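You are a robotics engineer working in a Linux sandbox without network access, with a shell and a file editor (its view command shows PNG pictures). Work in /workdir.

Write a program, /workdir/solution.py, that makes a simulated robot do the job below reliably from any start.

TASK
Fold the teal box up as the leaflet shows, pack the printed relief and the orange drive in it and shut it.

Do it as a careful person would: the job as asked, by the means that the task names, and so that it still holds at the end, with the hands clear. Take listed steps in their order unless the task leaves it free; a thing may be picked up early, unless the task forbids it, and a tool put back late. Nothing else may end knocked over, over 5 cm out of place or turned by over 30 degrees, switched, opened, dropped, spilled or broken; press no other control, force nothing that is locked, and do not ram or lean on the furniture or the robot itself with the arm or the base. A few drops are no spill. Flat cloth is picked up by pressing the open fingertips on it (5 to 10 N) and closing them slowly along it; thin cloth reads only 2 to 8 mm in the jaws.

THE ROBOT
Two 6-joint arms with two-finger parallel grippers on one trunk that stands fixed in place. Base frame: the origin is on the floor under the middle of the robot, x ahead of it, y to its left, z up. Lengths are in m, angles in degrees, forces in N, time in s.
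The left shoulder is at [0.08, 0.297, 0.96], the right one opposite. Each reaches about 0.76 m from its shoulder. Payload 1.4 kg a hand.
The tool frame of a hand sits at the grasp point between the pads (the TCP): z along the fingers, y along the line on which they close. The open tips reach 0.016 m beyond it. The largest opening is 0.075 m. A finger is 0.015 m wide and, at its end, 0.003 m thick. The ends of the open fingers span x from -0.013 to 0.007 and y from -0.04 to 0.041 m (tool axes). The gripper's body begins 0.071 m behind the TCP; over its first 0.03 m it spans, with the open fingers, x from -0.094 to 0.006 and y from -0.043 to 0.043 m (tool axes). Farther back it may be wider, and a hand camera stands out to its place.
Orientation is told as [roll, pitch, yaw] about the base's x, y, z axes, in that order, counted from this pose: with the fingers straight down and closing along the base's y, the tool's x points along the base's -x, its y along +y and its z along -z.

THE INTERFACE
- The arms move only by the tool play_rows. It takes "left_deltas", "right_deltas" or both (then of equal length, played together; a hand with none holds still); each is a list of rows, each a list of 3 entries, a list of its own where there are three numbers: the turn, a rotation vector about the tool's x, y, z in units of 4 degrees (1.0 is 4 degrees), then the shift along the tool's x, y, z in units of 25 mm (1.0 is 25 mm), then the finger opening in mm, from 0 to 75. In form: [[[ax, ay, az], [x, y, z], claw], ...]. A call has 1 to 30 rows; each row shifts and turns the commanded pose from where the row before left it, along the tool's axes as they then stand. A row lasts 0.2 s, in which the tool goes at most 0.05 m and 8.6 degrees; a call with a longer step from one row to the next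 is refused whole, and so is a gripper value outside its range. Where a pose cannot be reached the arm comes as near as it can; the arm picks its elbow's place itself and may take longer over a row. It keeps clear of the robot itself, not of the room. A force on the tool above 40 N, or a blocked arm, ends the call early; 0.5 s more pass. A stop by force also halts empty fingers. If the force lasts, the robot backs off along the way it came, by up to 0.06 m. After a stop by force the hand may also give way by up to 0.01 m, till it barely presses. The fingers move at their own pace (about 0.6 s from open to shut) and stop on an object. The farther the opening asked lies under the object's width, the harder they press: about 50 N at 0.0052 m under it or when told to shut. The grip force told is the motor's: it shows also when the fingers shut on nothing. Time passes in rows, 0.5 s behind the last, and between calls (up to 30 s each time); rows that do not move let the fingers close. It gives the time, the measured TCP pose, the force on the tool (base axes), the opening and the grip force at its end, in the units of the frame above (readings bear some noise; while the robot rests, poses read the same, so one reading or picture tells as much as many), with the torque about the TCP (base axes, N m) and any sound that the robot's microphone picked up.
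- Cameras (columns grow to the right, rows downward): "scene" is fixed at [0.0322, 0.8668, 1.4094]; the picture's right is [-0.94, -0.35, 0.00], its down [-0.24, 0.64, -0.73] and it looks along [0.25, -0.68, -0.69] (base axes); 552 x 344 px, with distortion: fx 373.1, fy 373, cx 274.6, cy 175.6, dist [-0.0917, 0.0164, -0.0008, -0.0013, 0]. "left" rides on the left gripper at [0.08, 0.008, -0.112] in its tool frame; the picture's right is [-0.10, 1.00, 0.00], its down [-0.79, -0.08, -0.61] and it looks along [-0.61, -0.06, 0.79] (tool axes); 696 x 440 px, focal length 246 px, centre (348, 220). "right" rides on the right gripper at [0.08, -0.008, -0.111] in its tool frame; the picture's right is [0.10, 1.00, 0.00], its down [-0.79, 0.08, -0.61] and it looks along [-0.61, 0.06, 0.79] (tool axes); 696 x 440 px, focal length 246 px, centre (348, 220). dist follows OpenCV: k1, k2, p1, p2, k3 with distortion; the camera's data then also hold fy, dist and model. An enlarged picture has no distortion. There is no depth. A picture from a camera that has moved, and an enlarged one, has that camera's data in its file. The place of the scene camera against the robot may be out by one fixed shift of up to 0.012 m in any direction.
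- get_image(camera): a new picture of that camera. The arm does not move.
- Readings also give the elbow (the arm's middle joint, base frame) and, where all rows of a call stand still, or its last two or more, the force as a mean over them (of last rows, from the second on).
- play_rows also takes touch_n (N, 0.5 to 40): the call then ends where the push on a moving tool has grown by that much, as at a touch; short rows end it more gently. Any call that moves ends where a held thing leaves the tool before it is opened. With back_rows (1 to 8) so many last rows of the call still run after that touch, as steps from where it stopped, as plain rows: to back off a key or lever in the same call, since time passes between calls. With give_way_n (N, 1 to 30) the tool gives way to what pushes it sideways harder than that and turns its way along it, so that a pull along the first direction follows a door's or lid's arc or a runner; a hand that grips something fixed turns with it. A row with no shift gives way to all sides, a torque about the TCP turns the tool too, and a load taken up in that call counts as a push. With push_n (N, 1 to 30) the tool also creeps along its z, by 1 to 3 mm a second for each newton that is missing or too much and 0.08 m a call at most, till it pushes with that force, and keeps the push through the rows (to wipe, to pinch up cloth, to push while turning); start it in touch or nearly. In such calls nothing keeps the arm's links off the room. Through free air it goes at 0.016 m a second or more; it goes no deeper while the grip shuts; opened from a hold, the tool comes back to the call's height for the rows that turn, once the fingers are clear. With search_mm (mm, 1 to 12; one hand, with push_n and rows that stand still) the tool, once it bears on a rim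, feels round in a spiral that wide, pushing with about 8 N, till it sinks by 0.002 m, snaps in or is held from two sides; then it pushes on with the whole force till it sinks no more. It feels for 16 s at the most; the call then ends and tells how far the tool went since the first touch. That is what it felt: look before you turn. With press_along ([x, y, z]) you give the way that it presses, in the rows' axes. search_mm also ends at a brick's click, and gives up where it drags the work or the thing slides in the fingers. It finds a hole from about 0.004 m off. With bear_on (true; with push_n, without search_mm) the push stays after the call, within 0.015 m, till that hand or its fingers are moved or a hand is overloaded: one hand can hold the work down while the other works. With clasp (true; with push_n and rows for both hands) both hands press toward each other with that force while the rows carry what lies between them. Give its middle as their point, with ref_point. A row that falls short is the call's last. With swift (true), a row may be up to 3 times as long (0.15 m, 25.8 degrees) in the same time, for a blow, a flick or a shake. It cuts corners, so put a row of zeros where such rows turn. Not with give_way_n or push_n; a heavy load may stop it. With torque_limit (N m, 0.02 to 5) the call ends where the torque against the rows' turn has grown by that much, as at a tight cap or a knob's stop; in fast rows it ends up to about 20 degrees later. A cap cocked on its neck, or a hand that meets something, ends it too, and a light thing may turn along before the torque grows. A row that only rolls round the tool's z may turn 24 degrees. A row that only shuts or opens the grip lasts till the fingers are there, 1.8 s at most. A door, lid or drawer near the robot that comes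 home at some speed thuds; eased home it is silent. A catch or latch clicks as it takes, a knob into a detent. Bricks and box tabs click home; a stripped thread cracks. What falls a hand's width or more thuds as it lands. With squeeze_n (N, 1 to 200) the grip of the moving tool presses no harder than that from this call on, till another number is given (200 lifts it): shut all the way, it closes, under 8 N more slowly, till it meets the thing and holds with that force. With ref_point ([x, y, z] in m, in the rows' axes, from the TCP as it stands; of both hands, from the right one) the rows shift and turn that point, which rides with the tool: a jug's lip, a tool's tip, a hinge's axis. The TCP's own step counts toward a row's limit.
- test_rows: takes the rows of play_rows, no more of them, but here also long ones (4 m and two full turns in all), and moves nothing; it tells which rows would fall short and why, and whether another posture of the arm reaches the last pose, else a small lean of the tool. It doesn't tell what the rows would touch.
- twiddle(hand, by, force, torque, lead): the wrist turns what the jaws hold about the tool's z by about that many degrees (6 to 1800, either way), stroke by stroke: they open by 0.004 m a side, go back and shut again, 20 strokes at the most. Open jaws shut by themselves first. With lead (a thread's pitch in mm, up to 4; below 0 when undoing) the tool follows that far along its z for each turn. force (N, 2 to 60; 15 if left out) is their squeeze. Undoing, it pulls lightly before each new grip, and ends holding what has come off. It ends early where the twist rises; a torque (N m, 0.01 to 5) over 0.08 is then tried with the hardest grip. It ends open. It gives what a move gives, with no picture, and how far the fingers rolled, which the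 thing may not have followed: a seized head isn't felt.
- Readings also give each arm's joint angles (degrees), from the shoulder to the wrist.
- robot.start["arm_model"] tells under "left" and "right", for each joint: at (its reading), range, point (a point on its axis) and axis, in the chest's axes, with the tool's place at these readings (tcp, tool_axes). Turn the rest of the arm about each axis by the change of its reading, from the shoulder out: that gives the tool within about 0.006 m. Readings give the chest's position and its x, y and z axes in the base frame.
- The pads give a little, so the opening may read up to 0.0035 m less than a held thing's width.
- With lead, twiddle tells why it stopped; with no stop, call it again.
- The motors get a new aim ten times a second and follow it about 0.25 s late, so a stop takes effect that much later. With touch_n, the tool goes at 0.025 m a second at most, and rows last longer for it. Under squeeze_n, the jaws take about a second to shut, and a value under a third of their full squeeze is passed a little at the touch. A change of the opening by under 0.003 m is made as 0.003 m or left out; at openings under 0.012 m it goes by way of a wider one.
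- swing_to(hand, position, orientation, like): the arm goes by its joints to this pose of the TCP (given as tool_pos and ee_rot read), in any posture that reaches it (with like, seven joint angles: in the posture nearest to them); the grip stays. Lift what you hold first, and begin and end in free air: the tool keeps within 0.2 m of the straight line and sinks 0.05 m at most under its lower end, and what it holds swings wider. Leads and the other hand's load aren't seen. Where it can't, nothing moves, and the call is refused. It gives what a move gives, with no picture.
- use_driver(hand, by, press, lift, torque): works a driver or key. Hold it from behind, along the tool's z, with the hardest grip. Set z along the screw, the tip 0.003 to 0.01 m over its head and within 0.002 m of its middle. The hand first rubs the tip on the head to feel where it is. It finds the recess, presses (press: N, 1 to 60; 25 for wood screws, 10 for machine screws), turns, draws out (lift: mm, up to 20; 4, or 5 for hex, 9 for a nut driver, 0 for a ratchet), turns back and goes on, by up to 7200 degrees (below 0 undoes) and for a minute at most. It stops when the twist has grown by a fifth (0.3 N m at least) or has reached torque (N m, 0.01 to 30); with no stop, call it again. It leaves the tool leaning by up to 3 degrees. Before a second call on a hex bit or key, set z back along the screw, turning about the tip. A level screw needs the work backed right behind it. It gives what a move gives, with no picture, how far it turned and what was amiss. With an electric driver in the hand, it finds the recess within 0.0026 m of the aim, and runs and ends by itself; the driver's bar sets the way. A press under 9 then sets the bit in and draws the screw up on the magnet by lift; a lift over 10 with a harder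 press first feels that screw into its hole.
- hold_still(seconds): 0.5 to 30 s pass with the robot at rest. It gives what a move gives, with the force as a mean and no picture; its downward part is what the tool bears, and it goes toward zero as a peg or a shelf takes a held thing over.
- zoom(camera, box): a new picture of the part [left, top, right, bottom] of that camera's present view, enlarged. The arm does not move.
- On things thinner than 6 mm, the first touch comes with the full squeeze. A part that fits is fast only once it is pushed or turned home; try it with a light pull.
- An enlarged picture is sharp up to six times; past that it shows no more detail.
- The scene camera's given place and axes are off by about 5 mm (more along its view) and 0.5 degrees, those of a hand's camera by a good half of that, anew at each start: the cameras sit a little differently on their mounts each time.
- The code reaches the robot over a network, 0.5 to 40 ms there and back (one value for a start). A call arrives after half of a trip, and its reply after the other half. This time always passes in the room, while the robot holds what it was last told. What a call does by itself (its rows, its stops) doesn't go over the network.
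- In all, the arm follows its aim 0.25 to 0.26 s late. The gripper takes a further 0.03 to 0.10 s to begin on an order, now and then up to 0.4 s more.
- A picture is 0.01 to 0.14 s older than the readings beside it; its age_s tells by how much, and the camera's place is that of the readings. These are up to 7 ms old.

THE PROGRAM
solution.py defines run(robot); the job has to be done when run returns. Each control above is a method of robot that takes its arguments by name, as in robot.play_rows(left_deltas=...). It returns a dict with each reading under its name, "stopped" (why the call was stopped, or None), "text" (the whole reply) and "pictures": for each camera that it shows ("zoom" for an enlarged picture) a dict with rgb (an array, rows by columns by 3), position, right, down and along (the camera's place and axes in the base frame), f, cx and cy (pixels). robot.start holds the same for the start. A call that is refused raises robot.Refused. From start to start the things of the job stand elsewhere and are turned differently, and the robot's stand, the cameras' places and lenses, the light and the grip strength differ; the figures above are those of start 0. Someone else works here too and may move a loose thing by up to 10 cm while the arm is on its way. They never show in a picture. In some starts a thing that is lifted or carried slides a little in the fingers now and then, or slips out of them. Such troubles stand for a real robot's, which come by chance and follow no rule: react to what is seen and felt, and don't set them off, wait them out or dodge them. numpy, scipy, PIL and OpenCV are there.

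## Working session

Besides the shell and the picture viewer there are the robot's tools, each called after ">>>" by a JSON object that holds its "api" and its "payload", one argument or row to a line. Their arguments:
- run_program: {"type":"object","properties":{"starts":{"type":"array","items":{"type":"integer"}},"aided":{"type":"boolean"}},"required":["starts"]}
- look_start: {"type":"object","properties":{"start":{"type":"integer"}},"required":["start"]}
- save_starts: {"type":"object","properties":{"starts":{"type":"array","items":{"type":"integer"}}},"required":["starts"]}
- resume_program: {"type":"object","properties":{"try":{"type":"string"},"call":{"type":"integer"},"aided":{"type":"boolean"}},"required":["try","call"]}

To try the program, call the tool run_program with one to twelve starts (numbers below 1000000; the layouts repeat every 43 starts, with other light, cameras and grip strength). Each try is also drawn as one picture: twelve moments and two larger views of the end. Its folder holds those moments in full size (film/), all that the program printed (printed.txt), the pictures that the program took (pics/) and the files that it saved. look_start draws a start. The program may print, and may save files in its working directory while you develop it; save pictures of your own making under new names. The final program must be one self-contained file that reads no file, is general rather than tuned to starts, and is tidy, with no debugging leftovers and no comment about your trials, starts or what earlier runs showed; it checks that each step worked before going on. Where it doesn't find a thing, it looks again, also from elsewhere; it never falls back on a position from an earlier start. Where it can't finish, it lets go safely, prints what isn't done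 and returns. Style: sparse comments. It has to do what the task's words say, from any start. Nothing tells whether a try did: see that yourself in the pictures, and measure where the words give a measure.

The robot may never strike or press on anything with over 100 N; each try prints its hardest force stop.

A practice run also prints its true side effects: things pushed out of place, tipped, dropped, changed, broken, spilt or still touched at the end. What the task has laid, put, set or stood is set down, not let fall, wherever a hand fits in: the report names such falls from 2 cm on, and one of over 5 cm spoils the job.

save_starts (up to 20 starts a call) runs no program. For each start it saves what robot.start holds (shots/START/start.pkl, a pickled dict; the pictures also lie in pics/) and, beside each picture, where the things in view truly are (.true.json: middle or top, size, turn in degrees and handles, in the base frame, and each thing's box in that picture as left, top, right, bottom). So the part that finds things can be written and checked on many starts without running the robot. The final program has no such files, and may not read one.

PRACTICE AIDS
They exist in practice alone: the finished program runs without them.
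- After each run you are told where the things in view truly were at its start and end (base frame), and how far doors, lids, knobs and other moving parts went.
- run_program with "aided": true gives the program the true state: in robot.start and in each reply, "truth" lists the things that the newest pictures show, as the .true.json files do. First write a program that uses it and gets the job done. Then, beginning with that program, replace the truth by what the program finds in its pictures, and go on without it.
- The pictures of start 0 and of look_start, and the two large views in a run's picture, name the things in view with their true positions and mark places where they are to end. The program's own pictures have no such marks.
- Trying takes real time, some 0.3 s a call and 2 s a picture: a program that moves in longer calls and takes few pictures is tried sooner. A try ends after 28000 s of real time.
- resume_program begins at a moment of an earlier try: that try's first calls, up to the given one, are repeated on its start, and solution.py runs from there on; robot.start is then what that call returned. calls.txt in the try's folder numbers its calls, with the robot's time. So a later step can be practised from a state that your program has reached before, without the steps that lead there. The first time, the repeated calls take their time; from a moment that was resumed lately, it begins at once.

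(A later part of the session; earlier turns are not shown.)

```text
Trouble: a move was cut short: stopped in row 4 (left hand): the force on the tool passed its limit at 40 N (the readings are from after the stop); the commanded pose is now the measured one
363 >> recover t=520
369 >> fold_sides t=533
369 >> drag [435. 122.  -8.] t=533
378 STOP stopped in row 12 (left hand): the arm was blocked (hand on something outside); the commanded pose is now the measured one
Trouble: a move was cut short: stopped in row 12 (left hand): the arm was blocked (hand on something outside); the commanded pose is now the measured one
378 >> recover t=546
385 >> fold_sides t=555
386 >> raise_flap side+ t=556
Trouble: the box is not where it was expected

start 0: the program ran to its end; ended at 215 s after 138 calls; force stops 0; side effects: none; picture: runs/104_start0/film.png
truly, at the start (base frame, m): teal box middle [0.308, 0.232, 0.741], turned 5.0 degrees; printed relief middle [0.247, -0.048, 0.752], turned -134.0 degrees; teal box inside top [0.308, 0.234, 0.743], turned 5.0 degrees; orange drive middle [0.475, -0.126, 0.749], turned -61.0 degrees; teal box right side middle [0.411, 0.242, 0.741], turned to 0.0 degrees (shut 90.0, open 0.0); teal box back wall middle [0.299, 0.34, 0.741], turned to -0.0 degrees (shut 90.0, open 0.0); teal box right back ear middle [0.401, 0.349, 0.741], turned to 0.0 degrees (shut 90.0, open 0.0); teal box front wall middle [0.318, 0.125, 0.741], turned to -0.0 degrees (shut 90.0, open 0.0); teal box right front ear middle [0.421, 0.132, 0.741], turned to -0.0 degrees (shut 90.0, open 0.0); teal box left side middle [0.205, 0.223, 0.741], turned to 0.0 degrees (shut 90.0, open 0.0); teal box wall top middle [0.32, 0.1, 0.741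], turned to 0.0 degrees (shut 90.0, open 0.0); teal box inner wall middle [0.322, 0.075, 0.741], turned to 0.0 degrees (shut 90.0, open 0.0); teal box left back ear middle [0.196, 0.33, 0.741], turned to 0.0 degrees (shut 90.0, open 0.0); leaflet middle [0.589, 0.333, 0.873], turned -81.0 degrees; teal box left front ear middle [0.216, 0.113, 0.741], turned to -0.0 degrees (shut 90.0, open 0.0); teal box lid middle [0.289, 0.443, 0.741], turned to 0.0 degrees (shut 90.0, open 0.0)
truly, at the end (base frame, m): teal box middle [0.298, 0.231, 0.741], turned 4.0 degrees; printed relief middle [0.386, -0.193, 0.752], turned 130.0 degrees; teal box inside top [0.298, 0.233, 0.743], turned 4.0 degrees; orange drive middle [0.492, -0.179, 0.749], turned 131.0 degrees; teal box left side middle [0.195, 0.223, 0.742], turned to 0.1 degrees (shut 90.0, open 0.0); teal box left front ear middle [0.204, 0.113, 0.742], turned to 0.4 degrees (shut 90.0, open 0.0); teal box front wall middle [0.306, 0.123, 0.742], turned to 0.3 degrees (shut 90.0, open 0.0); teal box left back ear middle [0.187, 0.331, 0.742], turned to 0.1 degrees (shut 90.0, open 0.0); teal box back wall middle [0.29, 0.339, 0.742], turned to 0.0 degrees (shut 90.0, open 0.0); teal box wall top middle [0.308, 0.098, 0.742], turned to -0.0 degrees (shut 90.0, open 0.0); teal box right side middle [0.38, 0.237, 0.763], turned to 87.8 degrees (shut 90.0, open 0.0); teal box inner wall middle [0.31, 0.074, 0.742], turned to -0.0 degrees (shut 90.0, open 0.0); teal box right front ear middle [0.394, 0.128, 0.763], turned to -12.1 degrees (shut 90.0, open 0.0); teal box right back ear middle [0.377, 0.344, 0.763], turned to -12.3 degrees (shut 90.0, open 0.0); teal box left lid wing middle [0.189, 0.438, 0.742], turned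 to -0.0 degrees (shut 90.0, open 0.0); teal box lid middle [0.282, 0.442, 0.742], turned to -0.0 degrees (shut 90.0, open 0.0)
truly, parts that move: teal box right side turns from 90 (shut) to 0 (open) degrees: 0 at the start, 0 to 148.3 on the way, 87.8 at the end; teal box back wall turns from 90 (shut) to 0 (open) degrees: -0 at the start, -0 to 0.2 on the way, 0 at the end; teal box right back ear turns from 90 (shut) to 0 (open) degrees: 0 at the start, -28.2 to 0.1 on the way, -12.3 at the end; teal box front wall turns from 90 (shut) to 0 (open) degrees: -0 at the start, -0 to 0.3 on the way, 0.3 at the end; teal box right front ear turns from 90 (shut) to 0 (open) degrees: -0 at the start, -27.8 to -0 on the way, -12.1 at the end; teal box left side turns from 90 (shut) to 0 (open) degrees: 0 at the start, 0 to 0.1 on the way, 0.1 at the end; teal box wall top turns from 90 (shut) to 0 (open) degrees: 0 at the start, 0 to 0 on the way, -0 at the end; teal box inner wall turns from 90 (shut) to 0 (open) degrees: 0 at the start, 0 to 0 on the way, -0 at the end
1 spy relief 0.94 1.00 [ 390. -198.  130.] [ 4. -5.  0.]
45 STOP 
left hand out of reach, approached as far as the arm can: row 5 (row 5: the arm would meet the robot's body; short by 0.007 m and 1.0 degrees)
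right_tool_pos: [0.2886, -0.4218, 0.9454]
right_ee_rot: 
Trouble: a move was cut short: out of reach
45 >> recover t=64
51 >> fold_sides t=72
52 >> raise_flap side+ t=73
57 look l 159 0.91 [310.2 235.    4.6] [ 2.2  3.  -0.4] s+=0/0
63 sq in [-17.9   2.7] out [44.9  1. ] F [ 4.4  0.6 24.3] gap 62.8 14 
64 roll in [-13.8   4.5] out [28.6 23.1] F [ 3.8  1.5 16. ] gap 46.3 0 s+=14
67 look l 268 0.94 [308.1 235.    4.5] [ 3.1  3.  -0.5] s+=10/14
72 sq in [-28.3   2.2] out [44.1  1.7] F [ 0.4  0.1 21.9] gap 72.4 8 
73 roll in [-29.3   3.4] out [23.9 31.6] F [-0.6 -0.5 25.1] gap 60.2 1 s+=67
77 look l 206 0.94 [307.4 235.    4.4] [ 2.4  3.  -0.6] s+=32/34
81 sq in [-35.7   3.1] out [37.6  1.8] F [-0.9  1.3 23.4] gap 73.3 7 s+=36
82 roll in [-35.    3.1] out [ 7.7 26. ] F [-2.5 -0.1 26.9] gap 48.5 0 s+=99
83 over in [-32.9   3. ] out [-8.9 16.2] F [ 0.1  1.6 23.3] gap 27.4 1 s+=133
87 look l 180 0.87 [307.1 234.8   4.5] [ 2.1  2.8 -0.5] s+=78/78
93 overfold in [-53.9   3.9] out [-18.2  23.7] F [-2.2 -0.7 21.4] gap 40.8 4 s+=137 be+=-4 fe+=-4
94 crush in [-51.5  11.1] out [-17.6  18.4] F [ 3.2  0.2 19.2] gap 34.6 4 s+=142 be+=-11 fe+=-11
95 held in [-53.    9.3] out [-19.1  16.2] F [ 3.5  0.4 18. ] gap 34.6 4 s+=148 be+=-28 fe+=-28
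99 look l 188 0.90 [301.2 233.6   3.6] [ 3.2  2.6 -0.4] s+=89/88 be+=0/-12 fe+=0/-12
99 >> drag [375. 122.   4.] t=153
103 spy drive 0.86 1.00 [ 478. -131.  118.] [ 3. -5. -1.]
103 >> take drive [ 477.7 -130.4  -62. ] t=161
106 spy drive 0.87 1.00 [ 476. -133.  118.] [ 1. -7. -1.]
114 >> put [ 490.4 -180.5  130. ] t=181
121 spy drive 0.87 1.00 [ 497. -184.  130.] [ 5. -5. -1.]
125 STOP 
left hand out of reach, approached as far as the arm can: row 5 (row 5: the arm would meet the robot's body; short by 0.011 m and 2.0 degrees)
right_tool_pos: [0.2901, -0.4243, 0.9439]
right_ee_rot: 
Trouble: a move was cut short: out of reach
125 >> recover t=198
131 >> fold_sides t=206
132 >> raise_flap side- t=206
137 look l 103 0.82 [301.6 230.8   4. ] [ 3.6 -0.2  0. ] s-=1/0 be+=0/-12 fe+=0/-12
138 STOP 
left hand out of reach, approached as far as the arm can: row 4 (row 4: the arm would meet the robot's body; short by 0.025 m and 0.0 degrees)
right_tool_pos: [0.2899, -0.4246, 0.9417]
right_ee_rot: 
Trouble: a move was cut short: out of reach

start 3: the program ran to its end; ended at 1042 s after 626 calls; force stops 0; side effects: none; picture: runs/104_start3/film.png
truly, at the start (base frame, m): teal box middle [0.422, -0.04, 0.741], turned -17.0 degrees; printed relief middle [0.638, -0.118, 0.752], turned -108.0 degrees; teal box inside top [0.423, -0.038, 0.743], turned -17.0 degrees; orange drive middle [0.589, -0.315, 0.749], turned -23.0 degrees; teal box lid flap middle [0.513, 0.257, 0.741], turned to 0.0 degrees (shut 90.0, open 0.0); teal box left lid wing middle [0.396, 0.192, 0.741], turned to 0.0 degrees (shut 90.0, open 0.0); teal box lid middle [0.484, 0.162, 0.741], turned to 0.0 degrees (shut 90.0, open 0.0); teal box left back ear middle [0.356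, 0.093, 0.741], turned to 0.0 degrees (shut 90.0, open 0.0); teal box right lid wing middle [0.575, 0.138, 0.741], turned to 0.0 degrees (shut 90.0, open 0.0)
truly, at the end (base frame, m): teal box middle [0.413, 0.139, 0.741], turned 4.0 degrees; printed relief middle [0.382, 0.138, 0.755], turned -86.0 degrees; teal box inside top [0.413, 0.141, 0.743], turned 4.0 degrees; orange drive middle [0.446, 0.139, 0.752], turned 93.0 degrees; teal box left back ear middle [0.35, 0.219, 0.763], turned to 89.3 degrees (shut 90.0, open 0.0); teal box back wall middle [0.407, 0.227, 0.763], turned to 87.1 degrees (shut 90.0, open 0.0); teal box right back ear middle [0.464, 0.227, 0.763], turned to 89.3 degrees (shut 90.0, open 0.0); teal box left lid wing middle [0.336, 0.138, 0.767], turned to 89.7 degrees (shut 90.0, open 0.0); teal box lid middle [0.413, 0.147, 0.784], turned to 93.3 degrees (shut 90.0, open 0.0); teal box left side middle [0.332, 0.134, 0.763], turned to 90.0 degrees (shut 90.0, open 0.0); teal box right lid wing middle [0.488, 0.149, 0.767], turned to 95.2 degrees (shut 90.0, open 0.0); teal box right side middle [0.494, 0.145, 0.763], turned to 89.7 degrees (shut 90.0, open 0.0); teal box wall top middle [0.419, 0.056, 0.784], turned to 94.6 degrees (shut 90.0, open 0.0); teal box left front ear middle [0.365, 0.052, 0.763], turned to 89.5 degrees (shut 90.0, open 0.0); teal box lid flap middle [0.418, 0.064, 0.766], turned to 86.0 degrees (shut 90.0, open 0.0); teal box inner wall middle [0.419, 0.06, 0.763], turned to 84.6 degrees (shut 90.0, open 0.0)
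truly, parts that move: teal box lid flap turns from 90 (shut) to 0 (open) degrees: 0 at the start, 0 to 96.6 on the way, 86 at the end; teal box left lid wing turns from 90 (shut) to 0 (open) degrees: 0 at the start, 0 to 150.6 on the way, 89.7 at the end; teal box lid turns from 90 (shut) to 0 (open) degrees: 0 at the start, -1.7 to 93.3 on the way, 93.3 at the end; teal box left back ear turns from 90 (shut) to 0 (open) degrees: 0 at the start, -26.5 to 158.2 on the way, 89.3 at the end; teal box right lid wing turns from 90 (shut) to 0 (open) degrees: 0 at the start, 0 to 161.7 on the way, 95.2 at the end; teal box inner wall turns from 90 (shut) to 0 (open) degrees: 0 at the start, -0.3 to 103.6 on the way, 84.6 at the end; teal box wall top turns from 90 (shut) to 0 (open) degrees: -0 at the start, -0 to 124.4 on the way, 94.6 at the end; teal box front wall turns from 90 (shut) to 0 (open) degrees: -0 at the start, -0.3 to 91.3 on the way, 89.4 at the end
 391. -196.   71.] [1. 8. 0.]
532 >> put [377.5 152.7 -84.9] t=889
541 look l 226 0.88 [410.8 152.1   5.2] [-2.2  6.1  0.2] 
542 spy relief 0.96 1.00 [380. 149.  95.] [-2.  5.  0.]
542 spy drive 0.81 1.00 [447. 151.  94.] [0. 5. 1.]
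544 >> shut t=909
544 >> steady t=909
547 look r 245 0.63 [411.1 153.9   4.8] [-1.9  7.9 -0.2] 
550 steady in [-8.2 47.9] out [-8.2 47.9] F [-0.4  0.2 10.4] gap 0.0 26 fla=52 inn=89 top=90
553 look l 191 0.80 [412.3 151.8   4.8] [-0.7  5.8 -0.2] fla=53/52 inn=96/88 top=83/91
553 >> raise_lid t=921
558 grip in [212.9  16.3] out [215.   14.7] F [ 0.2  0.5 -0.2] gap 2.6 12 inn=88 top=92
561 look l 261 0.83 [411.  146.9   4.4] [-3.   2.9  0.4] bac=9/0 lid=1/-1 inn=96/87 top=83/92
562 >> steady t=936
565 look r 209 0.54 [412.  152.    4.5] [-2.   8.   0.5] inn=96/87 top=83/92
569 steady in [-7.2 46.3] out [-7.2 46.3] F [0.3 0.7 9.3] gap 0.0 42 bac=11
572 look l 186 0.81 [413.3 149.3   4.3] [-0.7  6.3  0.3] fla=53/52 inn=96/87 top=83/92
572 >> raise_lid t=946
578 grip in [213.9  15. ] out [213.9  15. ] F [ 0.   1.2 -0.2] gap 0.0 42 
581 look l 260 0.82 [411.6 146.6   4.4] [-2.4  3.6  0.4] bac=5/11 lid=4/-2 inn=96/87 top=83/92
582 >> steady t=962
585 look r 211 0.54 [412.6 151.6   4.4] [-1.4  8.6  0.4] lid=4/-2 inn=96/87 top=83/92
589 steady in [-7.7 45.8] out [-7.7 45.8] F [0.2 0.3 9.6] gap 0.0 30 lid=-2
592 look l 186 0.79 [413.2 148.3   4.3] [-0.8  5.3  0.3] fla=52/52 inn=96/86 top=83/93
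592 >> raise_lid t=971
598 grip in [214.6  16.1] out [214.6  16.1] F [-0.9 -0.6 -0.5] gap 0.0 0 
601 look l 265 0.83 [410.6 146.1   4.5] [-3.4  3.1  0.5] bac=8/11 lid=3/-2 inn=96/86 top=83/93
601 >> swing_lid t=987
603 upright in [-72.4 156.9] out [-72.4 156.9] F [-2.1  0.9  0.6] gap 0.0 0 lid=31 inn=85 top=94
604 swung in [-117.5  113.1] out [-117.5  113.1] F [0.5 0.2 0.7] gap 0.0 0 lid=59
605 >> tuck t=999
607 look r 166 0.65 [414.1 143.8   4.2] [1.1 5.8 0.2] lid=59/58 inn=96/85 top=83/94
608 take in [-49.3 107.4] out [12.  86.1] F [0.  1.1 1. ] gap 64.9 0 lid=65 bac=91
612 stop in [ 8.9 -1.1] out [ 8.9 -1.1] F [-0.4  0.5 13.5] gap 0.0 0 
614 look r 158 0.66 [413.7 143.4   4.1] [0.7 5.4 0.1] lid=65/65 inn=96/85 top=83/94
616 tuck in [-39.4  75.8] out [-14.5  50.6] F [ 0.6 -2.6  1. ] gap 35.4 1 fla=95 lid=84 be-=89 bac=86
617 pressed in [-33.5  49.3] out [-4.2 49.2] F [ 0.  -0.2  7.1] gap 29.3 0 fla=86 lid=93
622 look r 128 0.83 [413.5 145.5   4.5] [0.5 6.5 0.5] bac=88/87 lid=97/93 fla=52/86 inn=96/85 top=83/95
The box is folded, packed and shut.

start 24: the program ran to its end; ended at 637 s after 393 calls; force stops 2, the hardest at 40 N; side effects: none; picture: runs/104_start24/film.png
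truly, at the start (base frame, m): teal box middle [0.565, 0.22, 0.741], turned 43.0 degrees; printed relief middle [0.424, -0.19, 0.752], turned 96.0 degrees; teal box inside top [0.564, 0.221, 0.743], turned 43.0 degrees; orange drive middle [0.553, -0.088, 0.749], turned 99.0 degrees; teal box left back ear middle [0.417, 0.229, 0.741], turned to 0.0 degrees (shut 90.0, open 0.0); teal box left lid wing middle [0.351, 0.314, 0.741], turned to 0.0 degrees (shut 90.0, open 0.0); teal box left side middle [0.49, 0.15, 0.741], turned to 0.0 degrees (shut 90.0, open 0.0); teal box back wall middle [0.492, 0.299, 0.741], turned to -0.0 degrees (shut 90.0, open 0.0); teal box lid middle [0.422, 0.375, 0.741], turned to 0.0 degrees (shut 90.0, open 0.0); teal box lid flap middle [0.355, 0.447, 0.741], turned to 0.0 degrees (shut 90.0, open 0.0); teal box left front ear middle [0.565, 0.069, 0.741], turned to -0.0 degrees (shut 90.0, open 0.0); teal box right back ear middle [0.568, 0.369, 0.741], turned to 0.0 degrees (shut 90.0, open 0.0); teal box right lid wing middle [0.488, 0.441, 0.741], turned to 0.0 degrees (shut 90.0, open 0.0); teal box right side middle [0.641, 0.29, 0.741], turned to 0.0 degrees (shut 90.0, open 0.0); teal box front wall middle [0.639, 0.141, 0.741], turned to -0.0 degrees (shut 90.0, open 0.0); teal box wall top middle [0.656, 0.122, 0.741], turned to -0.0 degrees (shut 90.0, open 0.0)
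truly, at the end (base frame, m): teal box middle [0.455, 0.111, 0.742], turned -9.0 degrees; printed relief middle [0.428, -0.191, 0.752], turned 85.0 degrees; teal box inside top [0.455, 0.113, 0.743], turned -9.0 degrees; orange drive middle [0.518, -0.213, 0.749], turned 90.0 degrees; teal box inner wall middle [0.43, -0.045, 0.742], turned to -0.0 degrees (shut 90.0, open 0.0); teal box wall top middle [0.434, -0.021, 0.742], turned to 0.3 degrees (shut 90.0, open 0.0); teal box front wall middle [0.438, 0.004, 0.741], turned to 0.0 degrees (shut 90.0, open 0.0); teal box left front ear middle [0.385, 0.033, 0.765], turned to 80.7 degrees (shut 90.0, open 0.0); teal box right front ear middle [0.498, 0.015, 0.766], turned to 81.2 degrees (shut 90.0, open 0.0); teal box left side middle [0.372, 0.124, 0.763], turned to 84.9 degrees (shut 90.0, open 0.0); teal box right side middle [0.538, 0.098, 0.763], turned to 82.8 degrees (shut 90.0, open 0.0); teal box left back ear middle [0.409, 0.2, 0.765], turned to 97.0 degrees (shut 90.0, open 0.0); teal box right back ear middle [0.527, 0.184, 0.766], turned to 87.7 degrees (shut 90.0, open 0.0); teal box back wall middle [0.472, 0.218, 0.742], turned to -0.0 degrees (shut 90.0, open 0.0); teal box lid middle [0.488, 0.32, 0.742], turned to 0.0 degrees (shut 90.0, open 0.0); teal box left lid wing middle [0.397, 0.337, 0.742], turned to 0.1 degrees (shut 90.0, open 0.0)
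truly, parts that move: teal box left back ear turns from 90 (shut) to 0 (open) degrees: 0 at the start, -24.1 to 162.4 on the way, 97 at the end; teal box left lid wing turns from 90 (shut) to 0 (open) degrees: 0 at the start, 0 to 0.1 on the way, 0.1 at the end; teal box left side turns from 90 (shut) to 0 (open) degrees: 0 at the start, 0 to 146.6 on the way, 84.9 at the end; teal box back wall turns from 90 (shut) to 0 (open) degrees: -0 at the start, -0.7 to 1.6 on the way, -0 at the end; teal box lid turns from 90 (shut) to 0 (open) degrees: 0 at the start, -0.2 to 0.6 on the way, 0 at the end; teal box lid flap turns from 90 (shut) to 0 (open) degrees: 0 at the start, 0 to 0.3 on the way, 0.2 at the end; teal box left front ear turns from 90 (shut) to 0 (open) degrees: -0 at the start, -23.7 to 141.9 on the way, 80.7 at the end; teal box right back ear turns from 90 (shut) to 0 (open) degrees: 0 at the start, -17.3 to 152.1 on the way, 87.7 at the end
9
286 over in [-33.4   4.4] out [-14.4  14.7] F [ 0.7 -1.4 20.9] gap 21.6 2 s-=131
290 look l 137 0.94 [440.9 121.2  -8.2] [-8.1  8.2 -0.2] s-=77/77
296 overfold in [-53.6   5.5] out [-17.9  25. ] F [-1.7  0.5 19.1] gap 40.6 0 
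297 crush in [-54.2  12.5] out [-20.3  19.1] F [-2.  -1.6 19.2] gap 34.6 4 be-=-9 s-=141 fe-=-8
298 held in [-56.   10.9] out [-22.   17.3] F [-4.   1.3 16.4] gap 34.6 3 be-=-24 s-=147 fe-=-24
302 look l 104 0.78 [441.5 121.2  -8.1] [-7.5  7.2 -0.1] s-=87/87 be-=0/-8 fe-=0/-8
302 >> tuck_ears t=470
312 ear 0 be-=-8 s-=87 fe-=-8 be+=150 s+=80
315 look l 144 0.86 [442.7 121.6  -8.9] [-7.3  9.6  0.1] be+=89/88 be-=0/-8 fe-=0/-8
318 ear 0 be-=152 s-=80 be+=88
321 look l 158 0.82 [442.  119.4  -9. ] [-9.   7.4 -0. ] be-=87/88 s-=87/80 fe-=0/-8
326 ear 0 be-=162
329 look l 161 0.86 [443.  119.2  -8.9] [-8.   7.2  0.1] be-=97/97 s-=87/80 fe-=0/-8
338 ear 8 be-=97 s+=84 fe+=143
341 look r 116 0.83 [446.  118.6  -8.7] [-9.   7.6  0.3] fe+=81/81 s-=87/80 fe-=0/-8
345 ear 0 s-=87 fe-=142 fe+=81
348 look r 179 0.78 [445.1 119.9  -8.6] [-9.9  8.9  0.4] fe-=81/81
349 >> build_front t=573
354 spy relief 0.91 1.00 [ 418. -180.   96.] [-6. 10.  0.]
354 spy drive 0.83 0.74 [ 511. -207.   90.] [-7.  6.  0.]
356 spy drive 0.86 0.58 [ 506. -205.   90.] [-12.   8.   0.]
358 spy drive 0.79 1.00 [ 511. -206.   90.] [-7.  7.  0.]
362 spy relief 0.92 1.00 [ 418. -180.   96.] [-6. 10.  0.]
362 >> take relief [ 417.9 -179.3  -84. ] t=591
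365 spy relief 0.96 1.00 [ 416. -179.   96.] [-8. 11.  0.]
369 STOP stopped in row 4 (right hand): the held thing left the tool; the commanded pose is now the measured one
Trouble: a move was cut short: stopped in row 4 (right hand): the held thing left the tool; the commanded pose is now the measured one
369 >> recover t=602
375 >> build_front t=614
380 spy relief 0.92 1.00 [ 423. -181.   85.] [-5. 10.  0.]
380 spy drive 0.79 0.71 [ 513. -207.   90.] [-5.  6.  0.]
382 spy drive 0.84 0.58 [ 508. -206.   85.] [-10.   7.  -5.]
384 spy drive 0.80 1.00 [ 510. -206.   90.] [-8.  7.  0.]
386 >> raise_flap top t=628
389 look l 212 0.82 [450.2 117.5  -9.1] [-4.8  6.5 -0.1] top=2/0
393 STOP stopped in row 1 (left hand): the force on the tool passed its limit at 40 N (the readings are from after the stop); the commanded pose is now the measured one
Trouble: a move was cut short: stopped in row 1 (left hand): the force on the tool passed its limit at 40 N (the readings are from after the stop); the commanded pose is now the measured one

start 2: the program ran to its end; ended at 982 s after 580 calls; force stops 0; side effects: none; picture: runs/104_start2/film.png
truly, at the start (base frame, m): teal box middle [0.364, 0.227, 0.741], turned -5.0 degrees; printed relief middle [0.555, -0.152, 0.752], turned 83.0 degrees; teal box inside top [0.365, 0.229, 0.743], turned -5.0 degrees; orange drive middle [0.368, -0.116, 0.749], turned -39.0 degrees; teal box left front ear middle [0.251, 0.127, 0.741], turned to -0.0 degrees (shut 90.0, open 0.0); teal box left side middle [0.262, 0.237, 0.741], turned to 0.0 degrees (shut 90.0, open 0.0); teal box front wall middle [0.354, 0.12, 0.741], turned to -0.0 degrees (shut 90.0, open 0.0); teal box wall top middle [0.352, 0.095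, 0.741], turned to -0.0 degrees (shut 90.0, open 0.0); teal box inner wall middle [0.349, 0.071, 0.741], turned to 0.0 degrees (shut 90.0, open 0.0); teal box left back ear middle [0.272, 0.344, 0.741], turned to 0.0 degrees (shut 90.0, open 0.0); teal box back wall middle [0.375, 0.335, 0.741], turned to -0.0 degrees (shut 90.0, open 0.0); teal box right front ear middle [0.456, 0.108, 0.741], turned to -0.0 degrees (shut 90.0, open 0.0); teal box right side middle [0.467, 0.218, 0.741], turned to 0.0 degrees (shut 90.0, open 0.0); teal box right back ear middle [0.477, 0.325, 0.741], turned to 0.0 degrees (shut 90.0, open 0.0); teal box left lid wing middle [0.292, 0.45, 0.741], turned to 0.0 degrees (shut 90.0, open 0.0); teal box lid middle [0.384, 0.438, 0.741], turned to 0.0 degrees (shut 90.0, open 0.0)
truly, at the end (base frame, m): teal box middle [0.382, 0.15, 0.741], turned -1.0 degrees; printed relief middle [0.348, 0.157, 0.755], turned 90.0 degrees; teal box inside top [0.382, 0.152, 0.743], turned -1.0 degrees; orange drive middle [0.416, 0.156, 0.752], turned -90.0 degrees; teal box left back ear middle [0.327, 0.234, 0.763], turned to 89.7 degrees (shut 90.0, open 0.0); teal box back wall middle [0.384, 0.237, 0.763], turned to 87.1 degrees (shut 90.0, open 0.0); teal box right back ear middle [0.441, 0.232, 0.763], turned to 89.3 degrees (shut 90.0, open 0.0); teal box left lid wing middle [0.306, 0.156, 0.767], turned to 92.2 degrees (shut 90.0, open 0.0); teal box lid middle [0.382, 0.157, 0.783], turned to 93.7 degrees (shut 90.0, open 0.0); teal box left side middle [0.3, 0.152, 0.763], turned to 89.7 degrees (shut 90.0, open 0.0); teal box right lid wing middle [0.457, 0.153, 0.767], turned to 95.9 degrees (shut 90.0, open 0.0); teal box right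 side middle [0.464, 0.148, 0.763], turned to 89.3 degrees (shut 90.0, open 0.0); teal box left front ear middle [0.326, 0.068, 0.763], turned to 89.5 degrees (shut 90.0, open 0.0); teal box wall top middle [0.38, 0.066, 0.784], turned to 92.0 degrees (shut 90.0, open 0.0); teal box lid flap middle [0.38, 0.075, 0.765], turned to 85.8 degrees (shut 90.0, open 0.0); teal box inner wall middle [0.38, 0.07, 0.763], turned to 87.1 degrees (shut 90.0, open 0.0)
truly, parts that move: teal box left front ear turns from 90 (shut) to 0 (open) degrees: -0 at the start, -28.8 to 144.7 on the way, 89.5 at the end; teal box left side turns from 90 (shut) to 0 (open) degrees: 0 at the start, 0 to 148.6 on the way, 89.7 at the end; teal box front wall turns from 90 (shut) to 0 (open) degrees: -0 at the start, -0.1 to 89.9 on the way, 89.3 at the end; teal box wall top turns from 90 (shut) to 0 (open) degrees: -0 at the start, -0.1 to 126.2 on the way, 92 at the end; teal box inner wall turns from 90 (shut) to 0 (open) degrees: 0 at the start, 0 to 108.4 on the way, 87.1 at the end; teal box left back ear turns from 90 (shut) to 0 (open) degrees: 0 at the start, -29.4 to 162.8 on the way, 89.7 at the end; teal box back wall turns from 90 (shut) to 0 (open) degrees: -0 at the start, -5.4 to 90.6 on the way, 87.1 at the end; teal box right front ear turns from 90 (shut) to 0 (open) degrees: -0 at the start, -13.1 to 142.7 on the way, 89.5 at the end
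 in [-36.1   3.8] out [ 8.1 27.8] F [-1.2 -2.3 22.4] gap 50.3 3 fla=81
466 look l 194 0.64 [382.5 156.   -1.3] [ 0.5  5.  -0.3] fla=45/43
471 sq in [-41.4   2.9] out [18.7  0.8] F [ 0.4 -0.8 22.7] gap 60.2 2 fla=57
472 roll in [-45.9   4. ] out [-6.2 24.1] F [-0.3  0.  24.4] gap 44.5 0 fla=106
476 look l 189 0.62 [382.2 156.1  -1.5] [ 0.2  5.1 -0.5] fla=60/58
476 >> pack t=806
479 look l 214 0.86 [382.4 156.1  -0.9] [0.4 5.1 0.1] 
480 spy relief None
480 spy drive None
485 spy drive 0.87 1.00 [ 387. -202.   91.] [-3.  1.  1.]
485 >> take drive [ 387. -200.  -89.] t=816
488 spy drive 0.84 1.00 [ 387. -202.   89.] [-3.  1. -1.]
497 >> put [415.5 159.6 -90.9] t=835
506 look l 215 0.84 [382.2 155.2  -0.9] [0.2 4.2 0.1] 
507 spy relief None
507 spy drive 0.83 1.00 [418. 159.  89.] [ 2.  1. -1.]
512 spy relief 0.92 1.00 [ 554. -154.   84.] [-1. -2.  1.]
512 >> take relief [ 554.2 -152.   -96. ] t=858
516 spy relief 0.89 1.00 [ 553. -155.   83.] [-2. -3.  0.]
525 >> put [349.3 159.8 -90.9] t=879
534 look l 203 0.81 [382.4 154.8  -0.9] [0.4 3.8 0.1] 
535 spy relief 0.94 1.00 [349. 162.  90.] [1. 3. 0.]
535 spy drive 0.85 1.00 [416. 161.  93.] [0. 3. 3.]
537 >> shut t=898
537 >> steady t=898
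540 look r 303 0.76 [384.  154.4  -1.3] [ 2.   3.4 -0.3] 
543 steady in [-6.4 49.3] out [-6.4 49.3] F [ 1.1 -0.3 11.7] gap 0.0 25 top=88 inn=92 fla=58
546 look l 184 0.61 [382.8 156.8  -1.2] [ 0.8  5.8 -0.2] fla=60/58 top=83/90 inn=96/89
546 >> raise_lid t=910
552 grip in [210.4  14.3] out [212.7  12.9] F [0.6 0.4 2.5] gap 2.7 14 top=91 inn=88
555 look l 226 0.65 [382.6 154.4  -1.2] [ 0.6  3.4 -0.2] bac=14/0 lid=0/-1 top=83/91 inn=96/88
555 >> swing_lid t=926
557 upright in [-70.7 153.3] out [-70.7 153.3] F [0.6 0.9 0.7] gap 0.0 20 lid=33
558 swung in [-115.3  107. ] out [-115.3  107. ] F [-0.4  1.1  0.5] gap 0.0 19 lid=62
559 >> tuck t=938
561 look r 174 0.72 [385.7 151.6  -1.1] [ 3.7  1.6 -0.1] lid=61/62 top=83/92 inn=96/87
562 take in [-46.7 102.5] out [14.7 81.4] F [0.4 0.4 0.5] gap 64.9 0 bac=91 lid=66
566 stop in [8.3 0.2] out [8.3 0.2] F [ 0.2 -0.2 14.6] gap 0.0 18 
568 look r 170 0.76 [384.4 150.8  -1. ] [2.4 0.8 0. ] lid=66/66 top=83/92 inn=96/87
570 tuck in [-38.4  75.5] out [-13.6  50.2] F [ 1.3 -2.6  1.9] gap 35.4 1 lid=79 fla=101
571 pressed in [-30.1  48.2] out [-0.9 48.1] F [0.9 0.8 8.5] gap 29.2 0 lid=91 fla=89
576 look r 162 0.87 [383.8 149.9  -1. ] [ 1.8 -0.1  0. ] bac=89/87 lid=95/94 top=83/92 inn=96/87 be-=96/90 fla=59/86
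The box is folded, packed and shut.

start 18: the program ran to its end; ended at 1415 s after 887 calls; force stops 1, the hardest at 41 N; side effects: none; picture: runs/104_start18/film.png
truly, at the start (base frame, m): teal box middle [0.468, 0.146, 0.741], turned 19.0 degrees; printed relief middle [0.338, -0.216, 0.752], turned 2.0 degrees; teal box inside top [0.468, 0.148, 0.743], turned 19.0 degrees; orange drive middle [0.648, -0.136, 0.749], turned -53.0 degrees; teal box lid flap middle [0.37, 0.44, 0.741], turned to 0.0 degrees (shut 90.0, open 0.0); teal box left lid wing middle [0.312, 0.319, 0.741], turned to 0.0 degrees (shut 90.0, open 0.0); teal box lid middle [0.401, 0.346, 0.741], turned to 0.0 degrees (shut 90.0, open 0.0); teal box right lid wing middle [0.489, 0.379, 0.741], turned to 0.0 degrees (shut 90.0, open 0.0); teal box left back ear middle [0.337, 0.215, 0.741], turned to 0.0 degrees (shut 90.0, open 0.0); teal box back wall middle [0.434, 0.249, 0.741], turned to -0.0 degrees (shut 90.0, open 0.0); teal box right back ear middle [0.532, 0.281, 0.741], turned to 0.0 degrees (shut 90.0, open 0.0); teal box left side middle [0.371, 0.113, 0.741], turned to 0.0 degrees (shut 90.0, open 0.0)
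truly, at the end (base frame, m): teal box middle [0.393, 0.143, 0.741], turned 2.0 degrees; printed relief middle [0.361, 0.127, 0.755], turned 92.0 degrees; teal box inside top [0.393, 0.145, 0.743], turned 2.0 degrees; orange drive middle [0.648, -0.136, 0.749], turned -53.0 degrees; teal box left lid wing middle [0.311, 0.355, 0.758], turned to 93.2 degrees (shut 90.0, open 0.0); teal box lid flap middle [0.384, 0.446, 0.755], turned to 50.2 degrees (shut 90.0, open 0.0); teal box lid middle [0.387, 0.354, 0.742], turned to -0.0 degrees (shut 90.0, open 0.0); teal box right lid wing middle [0.462, 0.359, 0.758], turned to 94.2 degrees (shut 90.0, open 0.0); teal box left back ear middle [0.334, 0.224, 0.763], turned to 91.6 degrees (shut 90.0, open 0.0); teal box back wall middle [0.39, 0.251, 0.742], turned to 0.0 degrees (shut 90.0, open 0.0); teal box right back ear middle [0.448, 0.228, 0.763], turned to 88.5 degrees (shut 90.0, open 0.0); teal box left side middle [0.312, 0.14, 0.763], turned to 90.1 degrees (shut 90.0, open 0.0); teal box right side middle [0.475, 0.145, 0.763], turned to 89.1 degrees (shut 90.0, open 0.0); teal box wall top middle [0.396, 0.059, 0.785], turned to 81.0 degrees (shut 90.0, open 0.0); teal box left front ear middle [0.341, 0.058, 0.763], turned to 89.6 degrees (shut 90.0, open 0.0); teal box inner wall middle [0.396, 0.063, 0.764], turned to 97.9 degrees (shut 90.0, open 0.0)
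truly, parts that move: teal box lid flap turns from 90 (shut) to 0 (open) degrees: 0 at the start, 0 to 92.6 on the way, 50.2 at the end; teal box left lid wing turns from 90 (shut) to 0 (open) degrees: 0 at the start, 0 to 155.6 on the way, 93.2 at the end; teal box lid turns from 90 (shut) to 0 (open) degrees: 0 at the start, -0.3 to 0.2 on the way, -0 at the end; teal box right lid wing turns from 90 (shut) to 0 (open) degrees: 0 at the start, 0 to 158.9 on the way, 94.2 at the end; teal box left back ear turns from 90 (shut) to 0 (open) degrees: 0 at the start, -28 to 159.6 on the way, 91.6 at the end; teal box back wall turns from 90 (shut) to 0 (open) degrees: -0 at the start, -0.4 to 1 on the way, 0 at the end; teal box right back ear turns from 90 (shut) to 0 (open) degrees: 0 at the start, -22.7 to 154.4 on the way, 88.5 at the end; teal box left side turns from 90 (shut) to 0 (open) degrees: 0 at the start, 0 to 148.3 on the way, 90.1 at the end
0 [347. 133.  92.] [-14.   6.   0.]
770 spy drive None
775 spy relief 0.94 1.00 [351. 140.  92.] [-10.  13.   0.]
775 >> take relief [350.9 142.3 -88. ] t=1240
778 spy relief 0.79 1.00 [344. 196.  93.] [-17.  69.   1.]
783 look l 221 0.88 [379.5 148.6   2.4] [-13.5   5.6   0.4] 
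784 spy relief 1.00 1.00 [347. 132.  92.] [-14.   5.   0.]
784 spy drive None
789 spy relief 0.94 1.00 [352. 139.  92.] [-9. 12.  0.]
789 >> take relief [351.9 141.3 -88. ] t=1262
792 spy relief 0.80 1.00 [344. 196.  94.] [-17.  69.   2.]
797 look l 216 0.86 [380.1 148.5   2.6] [-12.9   5.5   0.6] 
798 spy relief 1.00 1.00 [348. 132.  92.] [-13.   5.   0.]
798 spy drive None
804 spy relief 0.95 1.00 [352. 140.  92.] [-9. 13.  0.]
804 >> take relief [351.9 142.3 -88. ] t=1285
807 spy relief 0.81 1.00 [344. 193.  94.] [-17.  66.   2.]
812 look l 223 0.88 [380.3 148.4   2.6] [-12.7   5.4   0.6] 
813 spy relief 1.00 1.00 [348. 132.  92.] [-13.   5.   0.]
813 spy drive None
819 spy relief 0.94 1.00 [352. 141.  92.] [-9. 14.  0.]
819 >> take relief [351.9 143.3 -88. ] t=1308
822 spy relief 0.80 1.00 [343. 195.  94.] [-18.  68.   2.]
827 look l 221 0.89 [379.6 147.4   2.4] [-13.4   4.4   0.4] 
828 spy relief 1.00 1.00 [347. 130.  92.] [-14.   3.   0.]
828 spy drive None
833 spy relief 0.94 1.00 [351. 139.  92.] [-10.  12.   0.]
833 >> take relief [350.9 141.3 -88. ] t=1331
836 spy relief 0.82 1.00 [345. 194.  92.] [-16.  67.   0.]
841 look l 226 0.88 [379.8 148.1   2.6] [-13.2   5.1   0.6] 
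842 spy relief 1.00 1.00 [347. 131.  92.] [-14.   4.   0.]
842 spy drive None
847 spy relief 0.94 1.00 [352. 139.  92.] [-9. 12.  0.]
847 >> take relief [351.9 141.3 -88. ] t=1353
850 spy relief 0.81 1.00 [345. 194.  93.] [-16.  67.   1.]
855 look l 220 0.87 [379.9 148.4   2.5] [-13.1   5.4   0.5] 
856 spy relief 1.00 1.00 [346. 132.  92.] [-15.   5.   0.]
856 spy drive None
861 spy relief 0.95 1.00 [352. 140.  92.] [-9. 13.  0.]
861 >> take relief [351.9 142.3 -88. ] t=1375
864 spy relief 0.79 1.00 [345. 196.  93.] [-16.  69.   1.]
869 look l 219 0.86 [380.2 148.8   2.5] [-12.8   5.8   0.5] 
870 spy relief 1.00 1.00 [348. 132.  93.] [-13.   5.   1.]
870 spy drive None
875 spy relief 0.95 1.00 [352. 139.  92.] [-9. 12.  0.]
875 >> take relief [351.9 141.3 -88. ] t=1398
878 spy relief 0.81 1.00 [346. 193.  92.] [-15.  66.   0.]
884 look l 231 0.88 [379.8 147.6   2.3] [-13.2   4.6   0.3] 
885 spy relief 1.00 1.00 [347. 131.  92.] [-14.   4.   0.]
885 spy drive None
Trouble: the things are not in the box

start 20: the program ran to its end; ended at 909 s after 601 calls; force stops 1, the hardest at 40 N; side effects: scan box is still touched; picture: runs/104_start20/film.png
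truly, at the start (base frame, m): teal box middle [0.424, 0.122, 0.741], turned 11.0 degrees; printed relief middle [0.537, -0.167, 0.752], turned -105.0 degrees; teal box inside top [0.424, 0.124, 0.743], turned 11.0 degrees; orange drive middle [0.697, -0.128, 0.749], turned -67.0 degrees; teal box left side middle [0.322, 0.104, 0.741], turned to 0.0 degrees (shut 90.0, open 0.0); teal box left front ear middle [0.343, -0.005, 0.741], turned to -0.0 degrees (shut 90.0, open 0.0); teal box left back ear middle [0.303, 0.209, 0.741], turned to 0.0 degrees (shut 90.0, open 0.0); teal box front wall middle [0.444, 0.016, 0.741], turned to -0.0 degrees (shut 90.0, open 0.0); teal box back wall middle [0.404, 0.229, 0.741], turned to -0.0 degrees (shut 90.0, open 0.0); teal box wall top middle [0.448, -0.008, 0.741], turned to -0.0 degrees (shut 90.0, open 0.0); teal box inner wall middle [0.453, -0.033, 0.741], turned to 0.0 degrees (shut 90.0, open 0.0); teal box right side middle [0.525, 0.141, 0.741], turned to 0.0 degrees (shut 90.0, open 0.0); teal box left lid wing middle [0.293, 0.316, 0.741], turned to 0.0 degrees (shut 90.0, open 0.0); teal box right front ear middle [0.545, 0.033, 0.741], turned to -0.0 degrees (shut 90.0, open 0.0); teal box right back ear middle [0.505, 0.247, 0.741], turned to 0.0 degrees (shut 90.0, open 0.0); teal box lid middle [0.385, 0.33, 0.741], turned to 0.0 degrees (shut 90.0, open 0.0)
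truly, at the end (base frame, m): teal box middle [0.462, 0.205, 0.741], turned -7.0 degrees; printed relief middle [0.537, -0.167, 0.752], turned -105.0 degrees; teal box inside top [0.463, 0.207, 0.743], turned -7.0 degrees; orange drive middle [0.697, -0.128, 0.749], turned -67.0 degrees; teal box right back ear middle [0.533, 0.281, 0.766], turned to 88.2 degrees (shut 90.0, open 0.0); teal box back wall middle [0.475, 0.313, 0.741], turned to 0.1 degrees (shut 90.0, open 0.0); teal box left back ear middle [0.412, 0.295, 0.766], turned to 89.5 degrees (shut 90.0, open 0.0); teal box right side middle [0.547, 0.195, 0.763], turned to 81.1 degrees (shut 90.0, open 0.0); teal box left side middle [0.378, 0.215, 0.763], turned to 81.8 degrees (shut 90.0, open 0.0); teal box inner wall middle [0.447, 0.072, 0.791], turned to 1.4 degrees (shut 90.0, open 0.0); teal box right front ear middle [0.51, 0.112, 0.767], turned to 81.9 degrees (shut 90.0, open 0.0); teal box left front ear middle [0.395, 0.126, 0.767], turned to 82.5 degrees (shut 90.0, open 0.0); teal box front wall middle [0.45, 0.101, 0.754], turned to 34.1 degrees (shut 90.0, open 0.0); teal box wall top middle [0.448, 0.082, 0.769], turned to 30.1 degrees (shut 90.0, open 0.0); teal box lid middle [0.487, 0.415, 0.741], turned to -0.1 degrees (shut 90.0, open 0.0); teal box right lid wing middle [0.58, 0.407, 0.742], turned to 0.1 degrees (shut 90.0, open 0.0)
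truly, parts that move: teal box left side turns from 90 (shut) to 0 (open) degrees: 0 at the start, 0 to 147.3 on the way, 81.8 at the end; teal box left front ear turns from 90 (shut) to 0 (open) degrees: -0 at the start, -26.2 to 145.3 on the way, 82.5 at the end; teal box left back ear turns from 90 (shut) to 0 (open) degrees: 0 at the start, -26.3 to 157 on the way, 89.5 at the end; teal box front wall turns from 90 (shut) to 0 (open) degrees: -0 at the start, -0.2 to 96.2 on the way, 34.1 at the end; teal box back wall turns from 90 (shut) to 0 (open) degrees: -0 at the start, -0.4 to 12.3 on the way, 0.1 at the end; teal box wall top turns from 90 (shut) to 0 (open) degrees: -0 at the start, -0.1 to 134.2 on the way, 30.1 at the end; teal box inner wall turns from 90 (shut) to 0 (open) degrees: 0 at the start, -3.9 to 18.7 on the way, 1.4 at the end; teal box right side turns from 90 (shut) to 0 (open) degrees: 0 at the start, 0 to 143.4 on the way, 81.1 at the end
.3 -5.9  5.8] gap 2.2 58 s-=79 fe-=125 fro=95 top=6 inn=-2 s+=82 fe+=142
523 look r 105 0.71 [462.7 135.2  -7.8] [ 4.7 -4.8  0.2] fro=51/52 top=69/33 inn=45/1 s-=86/79 fe-=90/83 s+=88/82 fe+=90/82
523 >> roll_over t=794
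526 up in [-46.   79.6] out [ 3.8 29.8] F [-1.1 -5.8 -0.4] gap 70.4 2 fe-=96 fro=91 bac=2 top=33 inn=1 fe+=95
527 175 in [-37.9  63. ] out [ 2.2 39.4] F [-3.7 -8.1  6.5] gap 46.5 18 fe-=103 top=30 fe+=107
529 185 in [-36.2  64.6] out [ 3.1 40.4] F [-4.  -3.6 12.1] gap 46.2 16 fe-=94 fe+=93
530 200 in [-36.5  65.1] out [ 1.5 44.2] F [-3.7 -5.  16.8] gap 43.4 20 fe-=96 fe+=98
534 215 in [-35.2  65.2] out [ 0.2 46.6] F [-3.5 -2.6 16.5] gap 40.0 32 fe-=101 fe+=104
535 228 in [-33.   67.2] out [ 0.9 46.7] F [-3.5 -3.2 17.2] gap 39.7 32 fe-=99 top=26 inn=-1 fe+=102
537 STOP stopped in row 2 (right hand): the held thing left the tool; the commanded pose is now the measured one
540 low in [-8.7  1.9] out [22.1  5.4] F [-0.4 -5.1 10.1] gap 31.0 0 s-=82 fe-=82 fro=52 top=46 inn=3 fe+=82
541 clamp in [-9.  14.7] out [-6.8 14.8] F [ 0.9 -2.7  7.5] gap 2.2 58 fe-=101 fro=92 top=5 inn=-1 fe+=100
543 look r 100 0.83 [463.  147.9  -6.5] [ 5.  -3.1  0.5] fro=48/52 top=70/39 inn=45/2 s-=87/82 fe-=90/83 fe+=90/82
543 >> roll_over t=818
547 up in [-46.1  80.3] out [ 3.5 31.2] F [-0.9 -5.6  0.9] gap 69.8 2 fe-=95 bac=3 top=39 inn=2 fe+=96
551 175 in [-48.7  74.8] out [-13.8  49.1] F [-0.2  0.4  0.1] gap 43.4 0 fe-=83 fro=52 top=37 fe+=82
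555 185 in [-12.2  17.9] out [28.7  2.6] F [-1.5 -7.4 10.3] gap 43.7 2 fro=19 top=30
556 STOP stopped in row 2 (right hand): the force on the tool passed its limit at 40 N (the readings are from after the stop); the commanded pose is now the measured one
Trouble: a move was cut short: stopped in row 2 (right hand): the force on the tool passed its limit at 40 N (the readings are from after the stop); the commanded pose is now the measured one
556 >> recover t=833
563 >> build_front t=848
568 spy relief 0.87 0.95 [ 537. -179.   74.] [  0. -12.  -1.]
568 spy drive 0.64 1.00 [ 697. -138.  111.] [  0. -10.  -2.]
570 spy drive 0.81 1.00 [ 697. -134.  111.] [ 0. -6. -2.]
572 >> raise_front t=861
Trouble: the box is not where it was expected
579 >> recover t=872
585 >> build_front t=886
590 spy relief 0.87 0.95 [ 536. -181.   73.] [ -1. -14.  -2.]
590 spy drive 0.62 1.00 [ 697. -141.  112.] [  0. -13.  -1.]
592 spy drive 0.81 1.00 [ 697. -135.  111.] [ 0. -7. -2.]
594 >> raise_front t=898
Trouble: the box is not where it was expected
```

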